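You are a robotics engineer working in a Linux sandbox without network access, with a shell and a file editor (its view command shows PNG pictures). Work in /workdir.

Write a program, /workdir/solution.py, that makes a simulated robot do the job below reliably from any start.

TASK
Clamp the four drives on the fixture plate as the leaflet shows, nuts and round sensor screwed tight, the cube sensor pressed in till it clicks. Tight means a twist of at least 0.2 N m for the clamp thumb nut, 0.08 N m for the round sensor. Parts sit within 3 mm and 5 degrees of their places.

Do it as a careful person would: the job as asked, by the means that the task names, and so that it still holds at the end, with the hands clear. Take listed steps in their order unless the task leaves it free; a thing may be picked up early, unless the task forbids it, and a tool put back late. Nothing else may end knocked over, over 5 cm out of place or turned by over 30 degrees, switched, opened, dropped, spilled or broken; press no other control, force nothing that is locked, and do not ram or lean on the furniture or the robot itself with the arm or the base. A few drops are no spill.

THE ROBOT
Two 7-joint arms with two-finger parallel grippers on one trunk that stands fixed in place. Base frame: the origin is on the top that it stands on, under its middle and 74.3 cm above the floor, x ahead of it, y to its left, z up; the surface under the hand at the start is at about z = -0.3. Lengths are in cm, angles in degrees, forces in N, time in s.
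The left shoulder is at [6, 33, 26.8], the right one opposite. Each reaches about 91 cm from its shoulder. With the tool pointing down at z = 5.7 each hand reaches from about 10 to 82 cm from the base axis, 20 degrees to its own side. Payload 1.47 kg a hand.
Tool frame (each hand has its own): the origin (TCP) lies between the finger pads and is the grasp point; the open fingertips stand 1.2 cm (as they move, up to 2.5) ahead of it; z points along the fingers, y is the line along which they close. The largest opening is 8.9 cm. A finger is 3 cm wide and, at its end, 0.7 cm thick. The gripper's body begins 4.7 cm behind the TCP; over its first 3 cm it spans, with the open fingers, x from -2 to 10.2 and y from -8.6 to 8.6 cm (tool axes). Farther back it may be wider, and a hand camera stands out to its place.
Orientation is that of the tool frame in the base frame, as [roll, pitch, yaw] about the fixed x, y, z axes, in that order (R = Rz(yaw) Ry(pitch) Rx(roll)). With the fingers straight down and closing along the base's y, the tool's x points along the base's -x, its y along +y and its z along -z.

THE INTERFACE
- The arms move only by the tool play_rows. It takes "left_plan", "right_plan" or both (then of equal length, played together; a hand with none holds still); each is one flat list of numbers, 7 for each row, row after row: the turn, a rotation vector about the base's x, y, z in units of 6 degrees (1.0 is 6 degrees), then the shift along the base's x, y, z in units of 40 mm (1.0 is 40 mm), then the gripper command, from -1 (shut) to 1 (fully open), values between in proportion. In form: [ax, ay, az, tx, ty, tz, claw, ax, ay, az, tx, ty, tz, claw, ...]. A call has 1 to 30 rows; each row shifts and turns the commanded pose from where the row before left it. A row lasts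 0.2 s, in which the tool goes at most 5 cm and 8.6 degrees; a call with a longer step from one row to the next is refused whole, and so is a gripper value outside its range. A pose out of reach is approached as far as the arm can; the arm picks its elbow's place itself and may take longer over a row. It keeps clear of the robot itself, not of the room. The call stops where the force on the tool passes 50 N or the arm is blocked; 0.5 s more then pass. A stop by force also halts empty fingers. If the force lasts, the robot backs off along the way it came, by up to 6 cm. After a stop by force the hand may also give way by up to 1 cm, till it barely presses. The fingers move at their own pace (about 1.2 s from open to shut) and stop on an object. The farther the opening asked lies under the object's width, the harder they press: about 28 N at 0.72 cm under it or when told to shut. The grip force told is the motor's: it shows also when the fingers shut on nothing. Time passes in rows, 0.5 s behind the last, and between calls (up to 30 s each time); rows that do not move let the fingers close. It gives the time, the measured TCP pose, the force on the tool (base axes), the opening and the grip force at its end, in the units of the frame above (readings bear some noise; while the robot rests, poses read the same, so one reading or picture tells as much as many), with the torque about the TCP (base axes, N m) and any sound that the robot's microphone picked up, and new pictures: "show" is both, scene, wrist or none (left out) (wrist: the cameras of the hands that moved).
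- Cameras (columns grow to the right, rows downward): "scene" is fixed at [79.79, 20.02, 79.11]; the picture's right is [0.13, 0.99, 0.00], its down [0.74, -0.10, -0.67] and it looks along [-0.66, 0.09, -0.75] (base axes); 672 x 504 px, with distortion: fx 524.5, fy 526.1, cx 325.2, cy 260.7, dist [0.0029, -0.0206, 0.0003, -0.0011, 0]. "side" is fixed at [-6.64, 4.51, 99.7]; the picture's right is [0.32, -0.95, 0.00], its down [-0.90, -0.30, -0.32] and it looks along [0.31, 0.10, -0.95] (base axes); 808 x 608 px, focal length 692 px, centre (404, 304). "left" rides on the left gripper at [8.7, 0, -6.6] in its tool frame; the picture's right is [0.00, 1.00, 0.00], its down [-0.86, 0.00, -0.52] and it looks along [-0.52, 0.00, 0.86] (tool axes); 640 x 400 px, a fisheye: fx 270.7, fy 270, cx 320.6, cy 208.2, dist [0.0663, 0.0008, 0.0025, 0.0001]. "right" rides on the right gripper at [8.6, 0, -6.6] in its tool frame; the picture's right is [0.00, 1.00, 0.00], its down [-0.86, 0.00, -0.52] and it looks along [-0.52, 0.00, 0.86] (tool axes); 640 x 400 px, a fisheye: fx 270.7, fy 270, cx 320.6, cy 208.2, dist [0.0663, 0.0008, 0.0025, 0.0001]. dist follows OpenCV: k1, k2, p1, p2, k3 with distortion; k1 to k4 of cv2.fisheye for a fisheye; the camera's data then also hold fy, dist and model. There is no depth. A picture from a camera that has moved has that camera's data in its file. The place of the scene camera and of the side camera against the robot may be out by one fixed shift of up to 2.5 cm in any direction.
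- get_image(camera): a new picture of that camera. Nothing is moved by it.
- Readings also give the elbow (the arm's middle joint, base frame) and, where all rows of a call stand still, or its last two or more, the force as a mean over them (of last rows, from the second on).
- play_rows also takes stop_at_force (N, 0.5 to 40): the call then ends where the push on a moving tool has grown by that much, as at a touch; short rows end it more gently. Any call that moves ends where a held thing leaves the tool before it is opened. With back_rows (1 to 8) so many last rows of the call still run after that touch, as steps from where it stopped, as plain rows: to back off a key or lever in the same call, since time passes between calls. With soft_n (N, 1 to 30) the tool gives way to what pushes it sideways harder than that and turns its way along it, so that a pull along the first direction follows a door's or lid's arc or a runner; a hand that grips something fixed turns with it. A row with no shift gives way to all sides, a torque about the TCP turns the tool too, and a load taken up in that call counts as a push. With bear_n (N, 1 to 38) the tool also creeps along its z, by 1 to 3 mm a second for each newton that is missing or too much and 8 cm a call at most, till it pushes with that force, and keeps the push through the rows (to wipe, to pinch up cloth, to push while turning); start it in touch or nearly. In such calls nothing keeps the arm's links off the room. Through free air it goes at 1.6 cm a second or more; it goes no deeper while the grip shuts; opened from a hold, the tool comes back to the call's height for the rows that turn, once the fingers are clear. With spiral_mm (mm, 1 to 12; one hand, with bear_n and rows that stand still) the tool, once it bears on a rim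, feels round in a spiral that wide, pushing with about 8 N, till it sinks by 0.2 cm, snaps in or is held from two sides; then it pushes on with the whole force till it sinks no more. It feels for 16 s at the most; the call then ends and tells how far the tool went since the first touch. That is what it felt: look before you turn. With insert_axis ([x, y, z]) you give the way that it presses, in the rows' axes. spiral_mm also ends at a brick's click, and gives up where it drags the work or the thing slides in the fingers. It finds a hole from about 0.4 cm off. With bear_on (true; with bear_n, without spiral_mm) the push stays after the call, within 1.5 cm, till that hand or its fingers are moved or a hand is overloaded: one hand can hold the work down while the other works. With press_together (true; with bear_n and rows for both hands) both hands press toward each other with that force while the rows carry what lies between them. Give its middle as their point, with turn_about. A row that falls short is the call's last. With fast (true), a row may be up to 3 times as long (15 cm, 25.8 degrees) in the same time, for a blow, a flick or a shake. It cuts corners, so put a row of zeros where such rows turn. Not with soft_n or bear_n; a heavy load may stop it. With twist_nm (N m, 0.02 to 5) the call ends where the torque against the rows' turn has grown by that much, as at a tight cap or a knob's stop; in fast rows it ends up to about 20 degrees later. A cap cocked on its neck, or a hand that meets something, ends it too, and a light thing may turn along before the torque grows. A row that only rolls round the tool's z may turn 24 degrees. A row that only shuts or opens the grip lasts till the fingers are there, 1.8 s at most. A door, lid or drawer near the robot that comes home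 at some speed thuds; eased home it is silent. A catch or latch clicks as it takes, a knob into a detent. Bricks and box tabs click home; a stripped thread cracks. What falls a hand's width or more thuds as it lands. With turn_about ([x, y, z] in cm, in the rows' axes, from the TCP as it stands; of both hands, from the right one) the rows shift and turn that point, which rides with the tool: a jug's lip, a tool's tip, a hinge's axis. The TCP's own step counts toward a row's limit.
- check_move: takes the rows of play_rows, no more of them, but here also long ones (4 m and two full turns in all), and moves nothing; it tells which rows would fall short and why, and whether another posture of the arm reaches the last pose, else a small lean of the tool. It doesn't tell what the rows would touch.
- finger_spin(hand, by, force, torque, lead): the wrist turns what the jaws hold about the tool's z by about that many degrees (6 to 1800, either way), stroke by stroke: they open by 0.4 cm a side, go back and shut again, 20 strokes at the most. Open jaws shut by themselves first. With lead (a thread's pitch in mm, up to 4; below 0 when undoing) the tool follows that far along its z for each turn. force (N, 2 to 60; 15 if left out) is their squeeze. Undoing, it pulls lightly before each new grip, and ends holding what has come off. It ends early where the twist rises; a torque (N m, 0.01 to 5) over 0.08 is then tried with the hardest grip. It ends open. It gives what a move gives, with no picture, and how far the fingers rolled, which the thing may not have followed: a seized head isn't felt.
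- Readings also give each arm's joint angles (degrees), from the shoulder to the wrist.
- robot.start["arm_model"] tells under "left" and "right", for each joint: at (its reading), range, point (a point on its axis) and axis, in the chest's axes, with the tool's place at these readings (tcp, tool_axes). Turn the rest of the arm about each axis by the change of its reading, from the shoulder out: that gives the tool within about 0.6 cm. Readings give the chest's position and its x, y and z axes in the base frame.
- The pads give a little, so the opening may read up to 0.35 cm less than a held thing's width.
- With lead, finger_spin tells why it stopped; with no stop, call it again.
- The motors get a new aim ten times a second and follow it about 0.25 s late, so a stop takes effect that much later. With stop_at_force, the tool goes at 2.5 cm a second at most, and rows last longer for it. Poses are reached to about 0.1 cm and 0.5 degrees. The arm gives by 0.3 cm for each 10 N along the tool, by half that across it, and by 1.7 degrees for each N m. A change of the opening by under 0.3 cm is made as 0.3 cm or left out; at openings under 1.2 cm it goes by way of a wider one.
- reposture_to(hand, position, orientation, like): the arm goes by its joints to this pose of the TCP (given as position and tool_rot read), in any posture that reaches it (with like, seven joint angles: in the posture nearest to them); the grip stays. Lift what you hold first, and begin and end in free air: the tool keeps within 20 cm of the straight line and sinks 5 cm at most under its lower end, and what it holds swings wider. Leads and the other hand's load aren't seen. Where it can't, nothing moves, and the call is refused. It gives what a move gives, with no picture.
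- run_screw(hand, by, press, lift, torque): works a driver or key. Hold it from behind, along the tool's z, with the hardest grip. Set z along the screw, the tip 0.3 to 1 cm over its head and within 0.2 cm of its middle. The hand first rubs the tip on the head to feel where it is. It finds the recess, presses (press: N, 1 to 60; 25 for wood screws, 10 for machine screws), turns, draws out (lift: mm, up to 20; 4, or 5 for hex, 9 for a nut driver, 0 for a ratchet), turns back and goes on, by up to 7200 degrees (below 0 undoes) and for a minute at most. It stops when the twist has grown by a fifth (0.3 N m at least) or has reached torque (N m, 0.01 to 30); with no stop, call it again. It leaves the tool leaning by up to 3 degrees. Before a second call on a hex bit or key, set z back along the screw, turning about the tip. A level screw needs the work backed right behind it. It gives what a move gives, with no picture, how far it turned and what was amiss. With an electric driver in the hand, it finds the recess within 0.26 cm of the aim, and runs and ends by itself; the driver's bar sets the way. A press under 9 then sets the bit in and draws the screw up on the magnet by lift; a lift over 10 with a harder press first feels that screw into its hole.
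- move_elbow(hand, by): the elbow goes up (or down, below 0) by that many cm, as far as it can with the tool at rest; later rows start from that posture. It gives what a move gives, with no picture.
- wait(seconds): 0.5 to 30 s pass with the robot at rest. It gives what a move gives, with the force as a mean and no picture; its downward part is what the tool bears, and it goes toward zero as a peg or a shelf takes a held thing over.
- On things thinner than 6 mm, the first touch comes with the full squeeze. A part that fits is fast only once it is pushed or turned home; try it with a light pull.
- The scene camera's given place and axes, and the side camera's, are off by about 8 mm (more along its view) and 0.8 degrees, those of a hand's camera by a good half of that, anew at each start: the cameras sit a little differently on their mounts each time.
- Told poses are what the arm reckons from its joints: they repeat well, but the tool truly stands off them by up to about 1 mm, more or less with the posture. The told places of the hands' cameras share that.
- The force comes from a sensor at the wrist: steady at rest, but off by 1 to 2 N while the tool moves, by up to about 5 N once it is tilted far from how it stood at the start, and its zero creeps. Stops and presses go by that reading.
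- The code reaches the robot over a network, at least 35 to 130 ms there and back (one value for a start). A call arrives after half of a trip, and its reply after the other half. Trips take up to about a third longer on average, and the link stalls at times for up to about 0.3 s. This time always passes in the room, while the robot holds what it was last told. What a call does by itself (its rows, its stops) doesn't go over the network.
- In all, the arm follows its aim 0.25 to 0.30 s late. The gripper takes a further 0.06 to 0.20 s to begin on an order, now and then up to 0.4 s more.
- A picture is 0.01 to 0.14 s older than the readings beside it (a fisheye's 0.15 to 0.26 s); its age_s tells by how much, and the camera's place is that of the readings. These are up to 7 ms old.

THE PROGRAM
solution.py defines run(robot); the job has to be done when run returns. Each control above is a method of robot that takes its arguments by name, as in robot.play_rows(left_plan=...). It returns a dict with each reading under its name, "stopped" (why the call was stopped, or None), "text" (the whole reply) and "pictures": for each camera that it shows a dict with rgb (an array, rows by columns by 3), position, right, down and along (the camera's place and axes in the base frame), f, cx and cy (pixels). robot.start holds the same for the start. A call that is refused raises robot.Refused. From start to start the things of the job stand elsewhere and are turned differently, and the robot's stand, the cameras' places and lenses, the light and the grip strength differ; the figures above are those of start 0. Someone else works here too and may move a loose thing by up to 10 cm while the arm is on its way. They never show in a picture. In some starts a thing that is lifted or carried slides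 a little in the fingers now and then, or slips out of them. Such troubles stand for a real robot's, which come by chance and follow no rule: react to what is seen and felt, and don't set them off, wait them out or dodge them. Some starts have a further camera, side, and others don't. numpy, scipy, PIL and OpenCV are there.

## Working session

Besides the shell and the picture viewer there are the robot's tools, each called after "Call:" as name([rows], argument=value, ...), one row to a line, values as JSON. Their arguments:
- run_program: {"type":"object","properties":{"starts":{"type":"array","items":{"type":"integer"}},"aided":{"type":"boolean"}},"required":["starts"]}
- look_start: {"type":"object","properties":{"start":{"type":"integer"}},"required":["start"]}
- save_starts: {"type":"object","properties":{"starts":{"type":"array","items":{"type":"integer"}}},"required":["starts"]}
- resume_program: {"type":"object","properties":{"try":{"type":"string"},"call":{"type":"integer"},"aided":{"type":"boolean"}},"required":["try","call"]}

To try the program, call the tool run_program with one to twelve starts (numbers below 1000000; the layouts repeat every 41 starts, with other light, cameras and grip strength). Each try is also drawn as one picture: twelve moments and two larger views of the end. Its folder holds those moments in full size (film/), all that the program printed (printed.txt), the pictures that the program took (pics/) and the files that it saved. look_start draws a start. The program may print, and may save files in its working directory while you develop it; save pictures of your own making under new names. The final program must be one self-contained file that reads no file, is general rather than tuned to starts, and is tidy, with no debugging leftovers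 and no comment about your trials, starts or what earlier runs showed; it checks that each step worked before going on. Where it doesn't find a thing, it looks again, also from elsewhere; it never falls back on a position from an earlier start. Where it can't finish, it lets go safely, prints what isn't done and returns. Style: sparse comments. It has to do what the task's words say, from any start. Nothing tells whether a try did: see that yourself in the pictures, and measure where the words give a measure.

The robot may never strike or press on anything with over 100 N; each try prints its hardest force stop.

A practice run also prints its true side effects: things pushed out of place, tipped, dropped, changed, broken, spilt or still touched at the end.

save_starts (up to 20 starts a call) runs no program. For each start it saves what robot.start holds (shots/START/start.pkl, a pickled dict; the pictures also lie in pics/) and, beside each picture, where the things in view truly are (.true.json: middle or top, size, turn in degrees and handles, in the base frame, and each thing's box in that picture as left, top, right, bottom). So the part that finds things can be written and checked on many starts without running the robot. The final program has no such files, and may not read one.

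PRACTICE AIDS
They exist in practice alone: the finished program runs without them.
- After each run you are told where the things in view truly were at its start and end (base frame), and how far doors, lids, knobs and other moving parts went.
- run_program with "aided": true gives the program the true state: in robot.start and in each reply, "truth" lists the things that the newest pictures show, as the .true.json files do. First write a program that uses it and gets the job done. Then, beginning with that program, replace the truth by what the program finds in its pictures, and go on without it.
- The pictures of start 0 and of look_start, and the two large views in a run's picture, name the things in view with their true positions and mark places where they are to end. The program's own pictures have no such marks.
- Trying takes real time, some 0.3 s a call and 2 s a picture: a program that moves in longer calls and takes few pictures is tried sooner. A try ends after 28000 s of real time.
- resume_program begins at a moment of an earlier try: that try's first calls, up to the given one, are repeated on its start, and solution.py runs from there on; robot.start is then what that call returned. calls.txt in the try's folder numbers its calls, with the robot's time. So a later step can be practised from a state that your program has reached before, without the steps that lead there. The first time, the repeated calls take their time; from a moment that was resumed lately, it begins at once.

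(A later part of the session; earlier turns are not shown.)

```bash
cd /workdir && cat src/h_finding.py src/m_looking.py
```

```text
from g_motion import *  #dev


# ---------------------------------------------------------------- finding things

LAYER = 0.6
# Each kind's telling paint, the least score of a true fit, and the sides that can face up, the usual one first.
LOOKS = {
    "plate": ("pale", 0.35, [Z]),
    "board": ("dark", 0.45, [Z]),
    "rack": ("dark", 0.35, [Z]),
    "full board": ("dark", 0.4, [Z]),
    "full rack": ("blue", 0.25, [Z]),
    "comb": ("cream", 0.35, [Z, Y, -Y, -Z, X, -X]),
    "bar": ("pale", 0.36, [Z, -Z, Y, X]),
    "sleeve": ("black", 0.24, [Z, X]),
    "nut": ("brass", 0.35, [Z, -Z, X]),
    "round": ("maroon", 0.3, [unit((0, 1, -0.05)), Z]),
    "cube": ("purple", 0.3, [X, Z]),
    **{colour: ("brass" if colour == "yellow" else colour, 0.25, [Z, X, -X, Y, -Y]) for colour in DRIVES},
}
# Turns after which a part looks nearly the same.
DOUBLES = {
    "cube": [turn(X, 90), turn(X, 180), turn(X, 270), turn(Y, 90), turn(Y, 270)],
    **dict.fromkeys(("comb",) + DRIVES, [turn(axis, 180) for axis in (X, Y, Z)]),
    **dict.fromkeys(("round", "nut", "bar"), [turn(Y, 180)]),
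    **dict.fromkeys(("plate", "full board", "full rack"), [turn(Z, 180)]),
}


def likeness(part, fit):
    """1 or more where a fit shows the part. Shadows are as black as a sleeve; an upright round sensor shows little."""
    share, upright = fit.score / LOOKS[part.kind][1], abs(fit.pose[2, 2]) > 0.94
    if part.kind == "sleeve":
        return min(share, fit.edges / (0.42 if upright else 0.56))
    return share * (2.7 if part.kind == "round" and upright else 1)


def confirms(part, fit):
    """Where a part is expected, clear edges make up for colours dulled by shade or glare."""
    if part.kind == "plate":
        return fit.edges > 0.45 or fit.edges > 0.3 and fit.paint > 0.45
    if part.kind == "bar" and abs(fit.pose[2, 0]) > 0.9:
        return fit.edges > 0.34
    return likeness(part, fit) > (0.5 if fit.edges > 0.4 else 1)


def resting(shape, up):
    """The shape's pose with this side up, over the origin and touching z = 0."""
    T = pose(R=Rotation.align_vectors([Z], [up])[0].as_matrix()) @ pose(-shape.centre)
    return shift(z=-apply(T, shape.corners)[:, 2].min()) @ T


def on_grid(level):
    return np.dstack([GRID, np.full(GRID.shape[:2], level)])


class Census:
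    """For points over the bench, the share of some views in which they show each paint."""

    def __init__(self, views, world):
        self.views, self.world, self.level = views, world, world.level
        self.layers = {}

    def share(self, paint, layer):
        if layer not in self.layers:
            P, shown, total = on_grid(self.level + layer * LAYER), 0, 0.3
            for view in self.views:
                pixels = view.project(P)
                at = view.index(pixels)
                weight = np.float32(view.open_area[at] * view.frames(pixels) * np.minimum(40 / norm(P - view.eye), 1.3) ** 3)
                shown, total = shown + np.array([mask[at] * weight for mask in view.masks.values()]), total + weight
            self.layers[layer] = dict(zip(self.views[0].masks, np.float16(shown / total)))
        return np.float32(self.layers[layer][paint])

    def guesses(self, part, up, base, area, count):
        """The poses, with this side up at this height, at which the colours suit a part best."""
        shape, paint, rng = part.shape, LOOKS[part.kind][0], np.random.default_rng(0)
        T = shift(z=base) @ resting(shape, up)
        P, N, colours = apply(T, shape.skin), shape.skin_normals @ T[:3, :3].T, shape.skin_paints
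        upper = (N[:, 2] > 0.5) | (P[:, 2] > max(base + 3, P[:, 2].max() - 1.5))
        inside = [(P[i], colours[i]) for i in rng.permutation(np.flatnonzero(upper & np.isin(colours, list(self.views[0].masks))))[:70]]
        top = P[colours == paint, 2].max()
        ring = (P + 0.8 * N)[(np.abs(N[:, 2]) < 0.5) & (P[:, 2] <= top)]
        if part.kind == "round" and up[2] > 0.5:
            # Slanted views show an upright band in front of the foot of its axis.
            inside, top = [((base + z) * Z, colour) for z, colour in ((0, paint), (LAYER, paint), (3, "olive"))], base
        ring = ring[body_distance(apply(inv(T), ring) - shape.centre, shape.half, shape.is_round) > 0.5]
        ring = rng.permutation(ring) * [1, 1, 0] + top * Z
        side = np.round(np.arctan2(*(ring[:, :2] / np.abs(ring[:, :2]).max(0)).T) / (np.pi / 2)) % 4

        likely = ndimage.maximum_filter(self.share(paint, round(top / LAYER)), 4 * int(shape.half.max()) + 3)
        cells = np.argwhere(area & (likely > min(0.35, 0.6 * likely[area].max(initial=0))))
        yaws = np.arange(0, 360, 7.5 if np.ptp(P[:, :2]) > 5 else 22.5)

        def shown(probes):
            total = np.zeros((len(cells), len(yaws)), np.float32)
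            for point, its_paint in probes:
                padded = np.pad(self.share(its_paint, round(point[2] / LAYER)), 40)
                steps, stride = np.round((spin(2, np.radians(yaws)) @ point)[:, :2] / CELL).astype(int), [padded.shape[1], 1]
                total += padded.ravel()[((cells + 40) @ stride)[:, None] + steps @ stride]
            return total / len(probes)

        beside = [shown([(p, paint) for p in ring[side == k][:12]]) for k in set(side)]
        scores = shown(inside) - 0.4 * (sum(beside) / len(beside) + functools.reduce(np.maximum, beside))
        found = []
        while len(found) < count and scores.max(initial=0) > 0.08:
            i, k = np.unravel_index(scores.argmax(), scores.shape)
            found.append((scores[i, k], flat(*GRID[tuple(cells[i])], self.level, yaws[k]) @ T))
            alike = (np.abs(wrap(yaws - yaws[k], 180)) < 35) | (shape.is_round and abs(up[2]) > 0.5)
            scores[np.ix_(norm(cells - cells[i]) * CELL < max(1.5, 0.5 * shape.half.max()), alike)] = 0
        return found

    def likely_poses(self, part, ups, bases, near):
        world, shape = self.world, part.shape
        area = ndimage.binary_dilation(world.bench if world.bare is None else world.bare > 0, iterations=3)
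        area &= world.robot_distance(on_grid(self.level + 1)) > 0
        if near is not None:
            area &= norm(GRID - near[:2]) < 22
        for twin in world.placed([part]):
            if twin.kind == part.kind:
                area &= norm(GRID - twin.centre[:2]) > 1.5
        guesses = []
        for base in bases:
            cells = np.argwhere(area)[world.part_distance(on_grid(self.level + base)[area], [part]) < (0.7 if base else np.inf)]
            for up in ups:
                middle = on_grid(self.level + base)[tuple(cells.T)] + apply(resting(shape, up), shape.centre)
                free = np.zeros_like(area)
                in_holder = up[2] > 0.5 and base == HOLDER_FLOORS.get(part.kind)
                free[tuple(cells.T)] = (world.part_distance(middle, [part]) > shape.half.min() - 0.7) | in_holder
                guesses += self.guesses(part, up, base, free, 2 if base else 5)
        guesses.sort(key=lambda guess: -guess[0])
        self.note = [round(float(g[0]), 2) for g in guesses[:3]], [], None  #dev
        poses = [T for score, T in guesses[:6 if len(ups) == 1 else 24] if score > 0.35 * guesses[0][0]]
        return [A for T in poses for A in doubles(part, T) if part.kind == "round" or tilt_of(inv(T) @ A) < 1]

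    def find(self, part, ups, bases, near=None):
        """Looks for a part on the given sides and heights; sets its pose and tells whether it was found."""
        world, shape, others, size = self.world, part.shape, self.world.around(part), part.shape.half.max()

        def merit(fit):
            return likeness(part, fit) * min(1, fit.evidence / (30 * size))

        def ranked(poses):
            spread = leeway(0.3, 0.3, 8 / size, min(10, 20 / size))
            fits = (Fit(best_views(self.views, shape, T, others, 4), shape, T, spread, others) for T in poses)
            return sorted((f for f in fits if f.evidence > 15), key=merit, reverse=True)

        fits = ranked(self.likely_poses(part, ups, bases, near))
        if len(ups) > 1:
            fits += ranked([A @ about(shape.centre, turn(axis, angle)) for fit in fits[:3] for A in doubles(part, fit.pose)[:4]
                            for axis in (X, Y, Z) if abs(A[2, :3] @ axis) < 0.7 for angle in (-26, -13, 13, 26)])
        best = max((f for f in fits if world.supports(part, f.pose)), key=merit, default=None)
        self.fits = [f for f in fits if world.supports(part, f.pose)]  #dev
        if not best:
            return False
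        best = settle_double(best_views(self.views, shape, best.pose, others, 7), part, best.pose, others)
        self.note = self.note[0], sorted(round(float(f.score), 2) for f in self.fits)[:-6:-1], best  #dev
        if likeness(part, best) < 1 or not world.supports(part, best.pose):
            # The likeliest place on the whole bench is worth a closer look.
            if near is None and likeness(part, best) > 0.6:
                part.last_seen = apply(best.pose, shape.centre)
            return False
        if part.kind == "plate" and world.clutter is None:
            world.level = best.pose[2, 3]
        part.lay(world.settled(part, best.pose))
        return True


def best_views(views, shape, T, others, count):
    P = apply(T, shape.skin[::len(shape.skin) // 40])
    worth = [view.sees(P, others).mean() / norm(view.eye - P.mean(0)) ** 2 for view in views]
    return [views[i] for i in np.argsort(worth)[::-1][:count]]


def pin_tint(views, shape, T, others):
    """How brassy the pictures are where a sensor in this pose has its pin."""
    pin, tints = np.array([[0, 0, 2 * shape.half[2] - 0.25]]), []
    for view in views:
        if view.sees(apply(T, pin), others)[0] and not shape.solids[0].hides(pin, apply(inv(T), view.eye))[0]:
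            r, g, b = np.log(view.lookup(view.image, view.project(apply(T, pin[0]))) + 8)
            tints.append((r + g) / 2 - b + 0.2)
    return np.sum(tints) / (len(tints) + 0.5)


def marks_seen(views, shape, T, others):
    """How far the pictures lack a drive's own colour where, in this pose, it has its label and its connector."""
    total = 0.0
    for view, (mark, normal) in itertools.product(views, zip(shape.solids[1:], (-X, Y))):
        P = apply(T, mark.centre + 0.4 * (np.r_[mark.low, mark.high] - mark.centre))
        facing = unit(view.eye - P[0]) @ T[:3, :3] @ normal
        if facing > 0.2:
            total += facing * np.mean(view.sees(P, others) * (0.5 - view.lookup(view.masks[shape.solids[0].paint], view.project(P))))
    return total


def doubles(part, T):
    pivot = part.shape.solids[0].centre if part.kind == "cube" else part.shape.centre
    return [T] + [T @ about(pivot, double) for double in DOUBLES.get(part.kind, [])]


def settle_double(views, part, T, others):
    """The fit at the right one of the poses in which a part looks nearly the same."""
    shape = part.shape
    spread = leeway(0.12, 0.12, 4 / shape.half.max(), 4 / shape.half.max())

    def merit(A):
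        if part.kind == "cube":
            return pin_tint(views, shape, A, others)
        if part.kind in DRIVES:
            return marks_seen(views, shape, A, others) + 0.3 * A[2, 2] + 0.04 * (A is T)
        if part.kind == "plate":
            return Fit(views, BOSS_SHAPE, A, leeway(0.05, 0.05, 0.1, 0.1), others).edges
        return Fit(views, shape, A, spread, others).total

    settle_double.note = sorted(round(merit(A), 2) for A in doubles(part, T))[::-1][:2]  #dev
    return Fit(views, shape, max(doubles(part, T), key=merit), spread, others)


def bench_seen(census):
    """The cells that show the bench or a known part on it."""
    world = census.world
    shown = ndimage.binary_opening(census.share("bench", 0) > 0.22, iterations=2)
    patches, _ = ndimage.label(shown | (world.part_distance(on_grid(world.level + 0.3)) < 0.8))
    sure = ndimage.binary_erosion(census.share("bench", 0) > 0.7, iterations=4)
    return np.isin(patches, patches[sure])


def outline_bench(census):
    seen = bench_seen(census)
    outline = cv2.convexHull(np.int32(np.argwhere(seen)[:, ::-1]))
    bench = census.world.bench = cv2.fillConvexPoly(np.zeros(seen.shape, np.uint8), outline, 1) > 0
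    census.world.inland = (ndimage.distance_transform_edt(bench) - ndimage.distance_transform_edt(~bench)) * CELL


def map_bench(census):
    """Notes where the leaflets and unknown things stand, and where the bench is bare."""
    world, seen = census.world, bench_seen(census)
    far = GRID[..., 0] > LEAFLET_NEAREST
    behind = far & (np.cumsum(seen[::-1], 0)[::-1] == 0) & (GRID[..., 1] < GRID[seen & far, 1].max())
    behind = ndimage.binary_opening(behind, np.ones((1, 15)))
    world.leaflets = ndimage.distance_transform_edt(~behind, (CELL * np.cos(LEAFLET_LEAN), CELL)) - CELL / 2
    strange = world.bench & ~seen & (world.leaflets > 1) & (world.robot_distance(on_grid(world.level)) > 1)
    strange = ndimage.binary_opening(strange, np.ones((9, 9)))
    world.clutter = ndimage.distance_transform_edt(~strange) * CELL - CELL / 2
    world.bare = ndimage.distance_transform_edt(np.pad(world.bench & ~strange & ~behind, 1))[1:-1, 1:-1] * CELL
from k_grasps import *  #dev


# ---------------------------------------------------------------- the leaflet's steps

FASTENED = ("round", "nut", "cube")
SEEN_END_ON = ("comb",) + DRIVES


class Step:
    """A part, its seat on another part, the ways round that it fits, and how far over the seat it meets its guide."""

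    def __init__(self, part, base, seat, ways, entry):
        self.part, self.base, self.entry = part, base, entry
        self.seats = [seat @ turn(Z, way) for way in ways]
        self.fastened = part.kind not in FASTENED
        self.hunches, self.sweep, self.rounds, self.troubles = [], 0, 0, 0

    def misfit(self):
        """How far the part is beside its seat, over it, and turned from it."""
        places = [inv(self.base.pose @ seat) @ self.part.pose for seat in self.seats]
        angle = tilt_of(places[0]) if self.part.shape.is_round else min(gap(np.eye(4), T)[1] for T in places)
        return norm(places[0][:2, 3]), places[0][2, 3], angle

    def sits(self, height=0.3):
        aside, over, angle = self.misfit()
        return aside < 0.3 and -0.4 < over < (0.5 if self.part.kind == "cube" and self.fastened else height) and angle < 5


def leaflet_steps(plate):
    bar, pairs = Part("bar", "clamp bar"), (("first", -1), ("second", 1))
    return [
        Step(Part("round", "round sensor"), plate, shift(*BOSS, BOSS_TOP), range(0, 360, 10), BOSS_STUD_TOP - BOSS_TOP),
        *(Step(Part("comb", f"{nth} comb"), plate, flat(0, side * POCKET_Y, POCKET_FLOOR, 90 + 90 * side), [0], RIM_TOP - POCKET_FLOOR)
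          for nth, side in pairs),
        *(Step(Part(colour, f"{colour} drive"), plate, shift(x, 0, POCKET_FLOOR + SLOT_FLOOR), [0], 3 - SLOT_FLOOR)
          for colour, x in zip(DRIVES, SLOTS)),
        *(Step(Part("sleeve", f"{nth} sleeve"), plate, shift(side * STUD_X, 0, SLEEVE_SEAT), ANY_WAY, STUD_TOP - SLEEVE_SEAT)
          for nth, side in pairs),
        Step(bar, plate, shift(z=BAR_SEAT), (0, 180), STUD_TOP - BAR_SEAT),
        *(Step(Part("nut", f"{nth} thumb nut"), plate, shift(side * STUD_X, 0, BAR_SEAT + BAR_THICKNESS), ANY_WAY,
               STUD_TOP - BAR_SEAT - BAR_THICKNESS) for nth, side in pairs),
        Step(Part("cube", "cube sensor"), bar, shift(z=BAR_THICKNESS), (0, 90, 180, 270), CLIP_TOP - BAR_THICKNESS),
    ]


# ---------------------------------------------------------------- keeping track of the parts

# Where each camera goes for the first look round: x, y, z, heading, lean.
SURVEY = {
    "right": [(26, -12, 36, 10, 12), (26, -4, 36, -70, 14), (38, -40, 36, -140, 5), (45, -8, 36, 180, 5), (34, 12, 34, 120, 8),
              (22, 2, 34, 60, 14)],
    "left": [(28, 60, 38, 10, 12), (33, 44, 38, -85, 14), (46, 40, 38, 180, 5), (44, 16, 36, 160, 5), (32, 16, 36, 80, 14),
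             (24, 8, 36, -10, 12)],
}


def camera_pose(x, y, z, heading, lean):
    return flat(x, y, z, heading) @ DOWN @ turn(Y, lean) @ shift(-8.6, 0, 6.5)


def cocked(part, T):
    """The poses in which a drive can jam in its slot with one end high."""
    angles = (-22, -14, -7, 7, 14, 22) if part.kind in DRIVES and tilt_of(T) < 5 else ()
    return [shift(z=abs(angle) / 17) @ T @ about(part.shape.centre, turn(X, angle)) for angle in angles]


class Scout:
    """Finds the parts, and finds them again when they are not where they were."""

    def __init__(self, world, hands, plate):
        self.world, self.hands, self.plate = world, hands, plate
        self.built, self.assembly = [], plate.shape

    def build_in(self, step):
        """From now on a part goes along with the plate, and helps to show where that is."""
        part = step.part
        part.lay(min((step.base.pose @ seat for seat in step.seats), key=lambda T: gap(T, part.pose)[1]))
        self.note_built(self.built + [part])

    def loosen(self, part):
        self.note_built([p for p in self.built if p is not part])

    def note_built(self, parts):
        solids = [s.moved(inv(self.plate.pose) @ p.pose) for p in parts if p.kind not in FASTENED for s in p.shape.solids]
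        self.built, self.assembly = parts, Shape(self.plate.shape.solids + solids, 0.25)

    def tour(self):
        views = []
        for name, stations in SURVEY.items():
            hand = next(hand for hand in self.hands if hand.name == name)
            for station in stations:
                with contextlib.suppress(NoWay):
                    hand.travel([camera_pose(*station)])
                    views.append(self.open_look(hand))
        return views

    @staticmethod
    def open_look(hand):
        if not hand.load and hand.asked < FULL_OPENING:
            hand.grip(FULL_OPENING)
        return hand.look()

    def circle(self, point, count=4):
        """Views of a place from several sides."""
        def stations(hand):
            found = []
            for heading in range(-180, 180, 45):
                out = turn(Z, heading)[:2, 0]
                poses = (camera_pose(*(point[:2] - radius * out), self.world.level + 27, heading, 6) for radius in (15, 10, 4))
                poses = (raised(T, self.world, hand.load, hand.held) for T in poses)
                found += itertools.islice((T for T in poses if hand.postures([T])[1].min(initial=np.inf) < 8), 1)
            return hand, found

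        loaded = [hand for hand in self.hands if hand.load]
        hand, poses = max(map(stations, loaded or self.hands), key=lambda option: min(len(option[1]), 6))
        poses = [poses[i] for i in sorted({i * len(poses) // count for i in range(count * bool(poses))})]
        views = []
        while poses:
            nearest = int(np.argmin([np.abs(hand.postures([T])[0][0] - hand.joints).max() for T in poses]))
            with contextlib.suppress(NoWay):
                hand.travel([poses.pop(nearest)])
                views.append(self.open_look(hand))
        return views

    def survey(self):
        world, views = self.world, self.tour()
        calibrate(views)
        outline_bench(Census(views, world))
        end = GRID[world.bench, 1].max()
        if end > 55:
            views += self.circle(np.array([28, end - 13]))
        census = Census(views, world)
        outline_bench(census)
        if not census.find(self.plate, [Z], [0.0]):
            self.locate(self.plate)
        census = Census(views, world)
        for kind, stock in STOCK.items():
            full, holder = Part(f"full {kind}", kind), Part(kind, kind)
            world.parts.append(holder)
            if census.find(full, [Z], [0.0]):
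                holder.lay(full.pose)
                for item, place in stock:
                    part = next(p for p in world.parts if p.kind == item and p.pose is None)
                    part.lay(full.pose @ place)
                    part.slot = part.pose
        for part in sorted(world.parts, key=lambda p: -p.shape.half.max()):
            if part.pose is None and not census.find(part, LOOKS[part.kind][2][:1], [0.0, BOARD_TOP]):
                census.find(part, LOOKS[part.kind][2], ANY_FLOOR)
        map_bench(census)

    def fit(self, part, views, T, aside, up=0.0):
        size, up = part.shape.half.max(), max(up, 0.005 if is_level(T) else 0.08)
        tilt = min(4.0, 30 * up / size)
        shape, others = part.shape, self.world.around(part) + [view.load for view in views[-1:] if view.load]
        if part is self.plate:
            shape, others = self.assembly, [other for other in others if other[0] not in self.built]
        spread = leeway(aside, up, tilt, min(8.0, 50 * aside / size))
        views = best_views(views, part.shape, T, others, 4)
        fits = [Fit(views, shape, A, spread, others) for A in [T] + (cocked(part, T) if up > 0.1 else [])]
        return max(fits, key=lambda fit: fit.edges + 0.05 * (fit is fits[0]))

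    def follow(self, part, views, aside, up=0.0):
        """Refines a resting part's pose; tells whether the views show it there."""
        fit = self.fit(part, views, part.pose, aside, up)
        if fit.evidence < 6 or not confirms(part, fit):
            return False
        self.move(part, fit.pose)
        return True

    def move(self, part, T):
        """Notes a new pose; what is built on the plate goes along with it."""
        T = self.world.settled(part, T)
        for rider in self.built if part is self.plate else []:
            rider.lay(T @ inv(part.pose) @ rider.pose)
        part.lay(T)

    def inspect(self, views):
        """Finds the combs and drives that have been knocked out of their seats before the bar has come to hold them."""
        upset, exposed = [], [p for p in self.built if p.kind in SEEN_END_ON]
        if exposed and all(p.kind != "bar" for p in self.built) and self.follow(self.plate, views, 0.25):
            for part in exposed:
                fit = self.fit(part, views, part.pose, 0.15, 0.3)
                if fit.evidence > 100 and (fit.edges < 0.33 or tilt_of(fit.pose) > 7):
                    upset.append(part)
                    self.loosen(part)
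                    part.lay(fit.pose)
        return upset

    def review(self, sought, views, near, hunches):
        """Checks the loose parts round a place, and searches the views for those that are gone."""
        world, gone, upset = self.world, {}, self.inspect(views)
        for part in world.parts:
            loose = part not in self.built and part.pose is not None
            if part is sought or part in upset or loose and (near is None or norm((part.centre - near)[:2]) < 16):
                poses = [T for T in [part.pose] + (hunches if part is sought else []) if T is not None]
                best = max((self.fit(part, views, T, 0.25, 0.3 * (part is sought)) for T in poses),
                           key=lambda fit: likeness(part, fit), default=None)
                if best and best.evidence > 15 and confirms(part, best):
                    self.move(part, best.pose)
                elif part is sought or best.evidence > 40:
                    gone[part], part.pose = part.pose, None
        census = Census(views, world)
        for part, old in sorted(gone.items(), key=lambda item: -item[0].shape.half.max()):
            found = census.find(part, LOOKS[part.kind][2], ANY_FLOOR, None if near is None else part.last_seen)
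            if part is self.plate and old is not None:
                new, part.pose = part.pose, old
                self.move(part, new if found else old)
            gone[part] = found
        if gone.get(sought, True) and sought is not self.plate:
            sought.lay(settle_double(views, sought, sought.pose, world.around(sought)).pose)
        return gone.get(sought, True)

    def locate(self, part, hunches=()):
        """Looks for a part round where it was last seen, then all over the bench."""
        near = part.last_seen
        if near is not None:
            views = self.circle(near)
            if len(views) > 1 and self.review(part, views, near, list(hunches)):
                return
        if any(hand.load for hand in self.hands) or not self.review(part, self.tour(), None, list(hunches)):
            raise Trouble(f"the {part.name} is not to be seen")

    def sight_load(self, hand, view):
        """Refines how the held part sits between the pads, where it can slide down and pivot."""
        shape, T, axes = hand.load.shape, view.tool @ hand.held, view.tool[:3, :3]
        overlap = tip_reach(hand.opening) - apply(hand.held, shape.corners)[:, 2].min()
        slides = [about(view.tool[:3, 3], turn(axes[:, 1], angle)) @ pose(drop * axes @ hand.sag)
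                  for drop in np.arange(0, np.clip(overlap - 0.6, 1.0, 2.5), 0.29) for angle in (0, -4.5, 4.5)]
        steady = Fit([view], shape, T, leeway((0.06, 0.03), 0.01, (0.1, 0.4), 0.2, axes))
        slid = [Fit([view], shape, slide @ T, leeway((0.06, 0.03), 0.08, (0.1, 0.7), 0.2, axes)) for slide in slides]
        best = max([steady] + slid, key=lambda fit: fit.firmness + fit.score + 0.12 * (fit is steady) - gap(T, fit.pose)[1] / 50)
        self.note = steady, best, best is not steady  #dev
        if best.edges < 0.4:
            best = Fit([view], shape, T, leeway((0.35, 0.02), 0.35, (0.2, 7), 0.2, axes))
        if best.edges > 0.4:
            hand.held = inv(view.tool) @ best.pose
```

```bash
cd /workdir && cat src/n_job.py
```

```text
from m_looking import *  #dev


# ---------------------------------------------------------------- doing the job

# Where a seat may be from where it is seen: along the pads, across them, and turned (as a shift of the part's ends).
SEAT_ERRORS = np.stack(np.mgrid[-15:16, -15:16, -4:5], -1) / 30
# Torque, lead in mm, most turns.
THREADS = {"round": (0.12, 0.6, 7), "nut": (0.3, 1.1, 11)}
MOST_PUSH = 44.0


def likeliest_seat(touches, lever):
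    """The seat error that best explains where, and how high up on a rim or its chamfer, a part has touched."""
    errors = np.abs(SEAT_ERRORS[..., None, :] - touches[:, :3])
    away = np.maximum(errors[..., 0], errors[..., 1] + errors[..., 2])
    heights = np.clip(touches[:, 3] - np.median(touches[:, 3]), -0.3, 0.3)
    odds = (1 + norm(SEAT_ERRORS / (0.26, 0.26, 1.1 * lever)) ** 2) ** -3 * np.prod(1 - 0.85 * np.exp(-(away / 0.09) ** 4), -1)
    odds *= sum(np.exp(-200 * len(touches) * np.var(heights - np.minimum(away, chamfer), -1)) for chamfer in (0, 0.15, 0.3))
    return SEAT_ERRORS.reshape(-1, 3)[ndimage.gaussian_filter(odds, 1.5, mode="constant").argmax()]


class Job:
    def __init__(self, robot):
        self.world, readings = World(), dict(robot.start)
        self.hands = left, right = [Hand(robot, name, readings, self.world) for name in HANDS]
        left.other, right.other = right, left
        self.plate = Part("plate", "fixture plate")
        self.steps = leaflet_steps(self.plate)
        self.world.parts += [self.plate] + [step.part for step in self.steps]
        self.scout = Scout(self.world, self.hands, self.plate)
        self.towed, self.doubt = False, None

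    def above(self, hand, T):
        return raised(T, self.world, hand.load, hand.held)

    def withdraw(self, hand):
        """Rises from the work; an empty hand first slackens its fingers."""
        high = self.above(hand, hand.aim)
        if gap(high, hand.aim)[0] > 0.1:
            if not hand.load and hand.asked < hand.opening - 0.2:
                hand.grip(hand.opening + 0.7)
            hand.line(high, 8)

    def reach(self, hand, part, grasp):
        """Follows a part by sight till the fingers hold it."""
        def hover():
            return raised(part.pose @ grasp.tool, self.world, part, inv(grasp.tool))

        hand.grip(grasp.opening)
        hand.travel([hover(), part.pose @ grasp.tool])
        views = [hand.look()]
        if not self.scout.follow(part, views, 0.25):
            raise Trouble(f"the {part.name} is no longer where it was")
        out = part.pose[:3, :3] @ side_up(part.pose)
        near = pose(4 * out) @ part.pose @ grasp.tool
        if not hand.feel(near):
            raise Trouble(f"something is in the way of the {part.name}")
        views.append(hand.look())
        before = part.centre
        if not self.scout.follow(part, views[1:], 0.25) or norm(part.centre - before) > 0.3:
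            raise Trouble(f"the {part.name} is no longer where it was")
        self.scout.follow(part, views, 0.08)
        T = part.pose @ grasp.tool
        if not hand.feel(T) and gap(hand.pose, T)[0] > 0.3:
            raise Trouble(f"the fingers do not get round the {part.name}")
        miss = untwist(inv(hand.pose) @ T) * [1, 0, 1, 0, 1, 0]
        hand.grip(0)
        if abs(hand.opening - grasp.width) > grasp.tolerance:
            raise Trouble(f"the fingers did not close on the {part.name}")
        hand.load, hand.held, hand.load_width = part, twist(miss) @ inv(grasp.tool), hand.opening
        origin, part.pose, hand.sag = part.pose, None, -hand.pose[2, :3]
        return origin

    def lift(self, hand):
        if not hand.feel(shift(z=2.5) @ hand.aim, 38):
            raise Trouble(f"the {hand.load.name} is stuck")
        self.withdraw(hand)

    def bring(self, hand, place, base, entry, sweep=0):
        """Carries the load to just over a place, given on a base part or else in the room; gives the tool's pose for it."""
        part = hand.load

        def target():
            return (base.pose @ place if base else place) @ inv(hand.held)

        def carry():
            hand.travel([self.above(hand, target()), target()] + swings(target(), 1.3 * sweep)[::6])
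            return hand.look()

        views = [carry()]
        if base and not self.scout.follow(self.plate, views, 0.2):
            self.scout.locate(self.plate)
            views = [carry()]
        self.scout.sight_load(hand, views[0])
        if not hand.feel(shift(z=entry + 0.8) @ target()):
            raise Trouble(f"something is in the way of the {part.name}")
        views.append(hand.look())
        self.scout.sight_load(hand, views[1])
        if base and not self.scout.follow(base, views, 0.12 if base is self.plate else 0.05):
            raise Trouble(f"the {base.name} is no longer where it was")
        return target()

    def offer(self, hand, T, entry):
        """Lowers the load till it touches, and tries again a little aside while it only meets the rim."""
        part, threaded = hand.load, entry and hand.load.kind in THREADS
        seat = flat(*(T @ hand.held)[:3, 3], yaw_of(T))
        tool, lever = inv(seat) @ T, np.radians(part.shape.half[:2].max())
        guess, bias, touches = np.zeros(3), np.zeros(3), []
        while len(touches) < (14 if entry else 2):
            x, y, ends = guess + bias
            aimed = seat @ flat(x, y, 0, ends / lever) @ tool
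            hand.feel(shift(z=max(hand.aim[2, 3] - T[2, 3], 0)) @ aimed, 8)
            hand.feel(shift(z=-0.5) @ aimed, 7 if len(touches) > 1 else 4, 2.5 if entry > 5 else 1.5)
            # Once past the rim, it is only rubbing on its guide.
            for force in (9, 12, 15):
                if not threaded and 0.3 < (hand.pose - T)[2, 3] < entry - 0.6:
                    hand.feel(shift(z=-0.2) @ aimed, force, 1.5)
            at = inv(seat) @ hand.pose @ inv(tool)
            touches.append([at[0, 3], at[1, 3], yaw_of(at) * lever, at[2, 3]])
            if threaded:
                hand.line(shift(z=-0.15) @ hand.aim)
            elif at[2, 3] < (min(entry - 0.06, 1.1) if entry else 0.6):
                return
            # A thread that has taken holds the part down.
            if not hand.feel(shift(z=0.6) @ hand.aim, 4 if threaded else 10, 1.5) and threaded and at[2, 3] < entry + 0.3:
                return
            bias -= np.clip(touches[-1][:3] - guess, -0.1, 0.1) * [0.5, 0.5, 0]
            guess = likeliest_seat(np.array(touches), lever)
        raise Trouble(f"the {part.name} does not go into its seat")

    def leave(self, hand, part, opening, on_plate=False):
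        """Opens, draws back, and tells whether the part is seen to stay in the pose expected."""
        hand.grip(opening)
        hand.feel(shift(z=4) @ hand.aim, 8)
        views = [hand.look()]
        self.withdraw(hand)
        if part.kind in SEEN_END_ON:
            views += hand.look_askance() or self.scout.circle(part.centre)
        if on_plate:
            self.scout.follow(self.plate, views, 0.15)
        return self.scout.follow(part, views, 0.1, 0.2)

    def set_down(self, hand, grasp, place):
        part = hand.load
        entry = 2.0 if part.kind in HOLDER_FLOORS and side_up(place) is Z else 0.0
        self.offer(hand, self.bring(hand, place, None, entry), entry)
        if not self.leave(hand, hand.unload(place), grasp.opening):
            raise Trouble(f"the {part.name} did not stay as it was set down")

    def tow(self, hand, grasp, goal):
        """Slides the plate over the bench by a stud."""
        slide = (goal - self.plate.pose)[:3, 3]
        self.reach(hand, self.plate, grasp)
        self.towed = True
        try:
            hand.feel(pose(slide) @ hand.aim, 20, 1.5)
        finally:
            hand.load = None
            self.plate.lay(self.world.settled(self.plate, hand.aim @ hand.held))
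            hand.grip(grasp.opening)
        self.withdraw(hand)
        stud = grasp.tool[:3, 3]
        self.scout.locate(self.plate, [self.plate.pose @ about(stud, turn(Z, angle)) for angle in range(-18, 19, 3)])

    def drag(self, part, hand, touch, goal):
        """Slides a part that the fingers cannot get round, with the shut fingertips on its top."""
        T = part.pose @ touch.tool
        hand.grip(0)
        hand.travel([raised(T, self.world), T, goal @ touch.tool])
        hand.shunned.append(T)
        if not hand.feel(shift(z=1) @ T) or hand.feel(shift(z=-0.5) @ T, 3, 1.0):
            raise Trouble(f"the fingertips do not meet the {part.name}")
        hand.line(shift(z=-0.2) @ hand.aim)
        hand.feel(goal @ inv(part.pose) @ hand.aim, 15, 1.5)
        self.withdraw(hand)
        self.scout.locate(part, [blend(part.pose, goal, share) for share in (0.5, 0.75, 1)])

    def screw(self, hand, part, sweep):
        """Turns a part till it is tight; the round sensor in single strokes, which keep the hand off the stud."""
        torque, lead, turns = THREADS[part.kind]
        middle, rolled = hand.aim, 0.0
        while rolled < 360 * turns:
            stroke = 1080
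            if part.kind == "round":
                stroke = 2 * sweep if rolled else sweep
                if rolled:
                    hand.line(pose(hand.aim[:3, 3], (middle @ turn(Z, -sweep))[:3, :3]))
            reply = hand.call("finger_spin", hand=hand.name, by=stroke, torque=torque, lead=lead)
            hand.aim, hand.asked = hand.pose, hand.opening
            if reply["stopped"]:
                return "torque asked" in reply["stopped"]
            rolled += max(float(reply.get("fingers rolled", stroke)), 30)
        return False

    def press(self, hand):
        """Pushes ever harder till a click is heard, steering out the side force so that the push stays straight."""
        start, zero = hand.aim, hand.rest()
        for push in np.r_[np.arange(5, MOST_PUSH, 3), [MOST_PUSH] * 3]:
            if clicked(hand) or hand.pose[2, 3] < start[2, 3] - 0.35:
                break
            if not hand.line(pose((hand.rest() - zero - push * Z) * [0.022, 0.022, 0.035]) @ hand.aim):
                break
        hand.line(pose(hand.pose[:3, 3], start[:3, :3]), 3)
        return clicked(hand)

    def seat(self, hand, grasp, step, T):
        part, hand.heard = step.part, ""
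        self.offer(hand, T, step.entry)
        hand.unload(T @ hand.held)
        if part.kind in THREADS:
            step.fastened = self.screw(hand, part, step.sweep)
        elif part.kind == "cube":
            step.fastened = self.press(hand) or self.press_from_above(hand, grasp, part)
        if not (self.leave(hand, part, max(grasp.opening, hand.asked), part.kind in FASTENED) and step.sits()):
            raise Trouble(f"the {part.name} is not seen in its seat")
        if not step.fastened:
            raise Trouble(f"the {part.name} is not fast yet")

    def press_from_above(self, hand, grasp, cube):
        """Presses with the fingertips on the cube's top, to either side of its pin."""
        hand.grip(grasp.opening)
        hand.feel(shift(z=2) @ hand.aim)
        hand.grip(0.9)
        return not hand.feel(shift(z=-2) @ hand.aim, 4, 1.0) and self.press(hand)

    def begin(self, move):
        """Puts the hand that makes a move first in the list."""
        self.hands.sort(key=lambda hand: hand is not move[0])
        return move

    def advance(self, step):
        """Makes the next move that brings a part toward its seat."""
        part, seats = step.part, [step.base.pose @ seat for seat in step.seats]
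        started = part.kind in FASTENED and step.sits(step.entry)
        step.sweep = seat_sweep(self.hands, part, [part.pose] if started else seats)
        if part.kind == "round" and (step.sweep or 0) < 20 and not (started or self.towed):
            move = plan_tow(self.hands, self.plate, part, step.seats)
            if move:
                return self.tow(*self.begin(move))
        if step.sweep is None:
            raise Trouble(f"no hand can get at the seat of the {part.name}")
        move = plan(self.hands, part, [part.pose] if started else seats, step.sweep, not started)
        if not move:
            move = None if started else plan_drag(self.hands, part)
            if not move:
                raise Trouble(f"no hand can get at the {part.name}")
            return self.drag(part, *self.begin(move))
        self.carry_out(step, move, next((own for own, T in zip(step.seats, seats) if T is move[2]), None), started)

    def take_off(self, step):
        move = plan_aside(self.hands, step.part)
        if not move:
            raise Trouble(f"no hand can get at the {step.part.name}")
        self.scout.loosen(step.part)
        self.carry_out(step, move)

    def carry_out(self, step, move, seat=None, started=False):
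        """Takes a part to a free spot or into a seat, or goes on fastening it there."""
        hand, grasp, goal = self.begin(move)
        part, at = step.part, step.part.pose
        step.hunches = [at]
        try:
            step.hunches = [self.reach(hand, part, grasp)]
            if started:
                return self.seat(hand, grasp, step, shift(z=(step.base.pose @ step.seats[0] - at)[2, 3]) @ hand.aim)
            self.lift(hand)
            at = goal
            if seat is None:
                return self.set_down(hand, grasp, goal)
            self.seat(hand, grasp, step, self.bring(hand, seat, step.base, step.entry, step.sweep))
        except Trouble:
            hand.shunned.append(at @ grasp.tool)
            self.put_back(hand, grasp, step.hunches[0])
            raise

    def put_back(self, hand, grasp, origin):
        """Frees a hand of its load: where that came from, on a free spot, or at last straight below."""
        if hand.load:
            spots = sorted(bench_goals(self.world, hand.load, side_up(origin)), key=lambda goal: goal[1] + gap(goal[0], origin)[1] / 30)
            places = (T for T, _ in spots if np.isfinite(crowding(self.world, T @ inv(hand.held), grasp, [])))
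            for place in [origin, *itertools.islice(places, 4)]:
                if hand.load:
                    with contextlib.suppress(Trouble):
                        self.withdraw(hand)
                        self.set_down(hand, grasp, place)
        self.drop_gently(hand)

    def drop_gently(self, hand):
        if hand.load:
            hand.feel(hand.lowest())
            self.leave(hand, hand.unload(hand.pose @ hand.held), hand.opening + 0.7)

    def open_steps(self):
        return [step for step in self.steps if step.part not in self.scout.built]

    def uppermost(self, step):
        """The step itself, or the later one whose part has to come off before this one's can be handled."""
        poses = step.part.pose, step.base.pose @ step.seats[0]
        P = np.concatenate([apply(shift(z=z) @ T, step.part.shape.skin[::3]) for T in poses for z in range(1, 10)])
        for later in self.steps[:self.steps.index(step):-1]:
            if later.part.pose is not None and later.part.distance(P).min() < -0.2:
                return self.uppermost(later)
        return step

    def work_at(self, step):
        if self.doubt or step.part.pose is None:
            sought = self.doubt = self.doubt or step
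            seat = sought.base.pose @ sought.seats[0]
            self.scout.locate(sought.part, sought.hunches + [seat, shift(z=min(sought.entry, 1.0)) @ seat])
        elif step.fastened and step.sits():
            self.scout.build_in(step)
        else:
            self.doubt = self.uppermost(step)
            if self.doubt is step:
                self.advance(step)
            else:
                self.take_off(self.doubt)
        self.doubt = None

    def do(self, step):
        """Works at a step till it is done, or till an earlier one is seen to have come undone."""
        for hand in self.hands:
            hand.shunned = []
        while self.open_steps()[:1] == [step]:
            step.rounds += 1
            if step.rounds > 40:
                raise Trouble(f"the {step.part.name} does not get to its seat")
            try:
                self.work_at(step)
            except Trouble as trouble:
                print(f"Trying again: {trouble}.")
                step.troubles += 1
                with contextlib.suppress(NoWay):
                    self.withdraw(self.hands[0])
                if step.troubles == 5:
                    self.doubt.part.pose = self.doubt.part.last_seen = None
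                if step.troubles > 9:
                    raise

    def clear_away(self):
        for hand in self.hands:
            for action in (self.drop_gently, self.withdraw, Hand.park):
                with contextlib.suppress(Trouble):
                    action(hand)


def clicked(hand):
    return "snap" in hand.heard or "click" in hand.heard


def run(robot):
    job = Job(robot)
    try:
        job.scout.survey()
        while job.open_steps():
            job.do(job.open_steps()[0])
    except Trouble as trouble:
        print(f"Stopping: {trouble}.")
    except Exception as error:
        print(f"Stopping on an error: {error!r}.")
        log(_tb.format_exc())  #dev
    job.clear_away()
    left = [step.part.name for step in job.open_steps()]
    print("Not done: " + ", ".join(left) + "." if left else "The fixture is built.")
```

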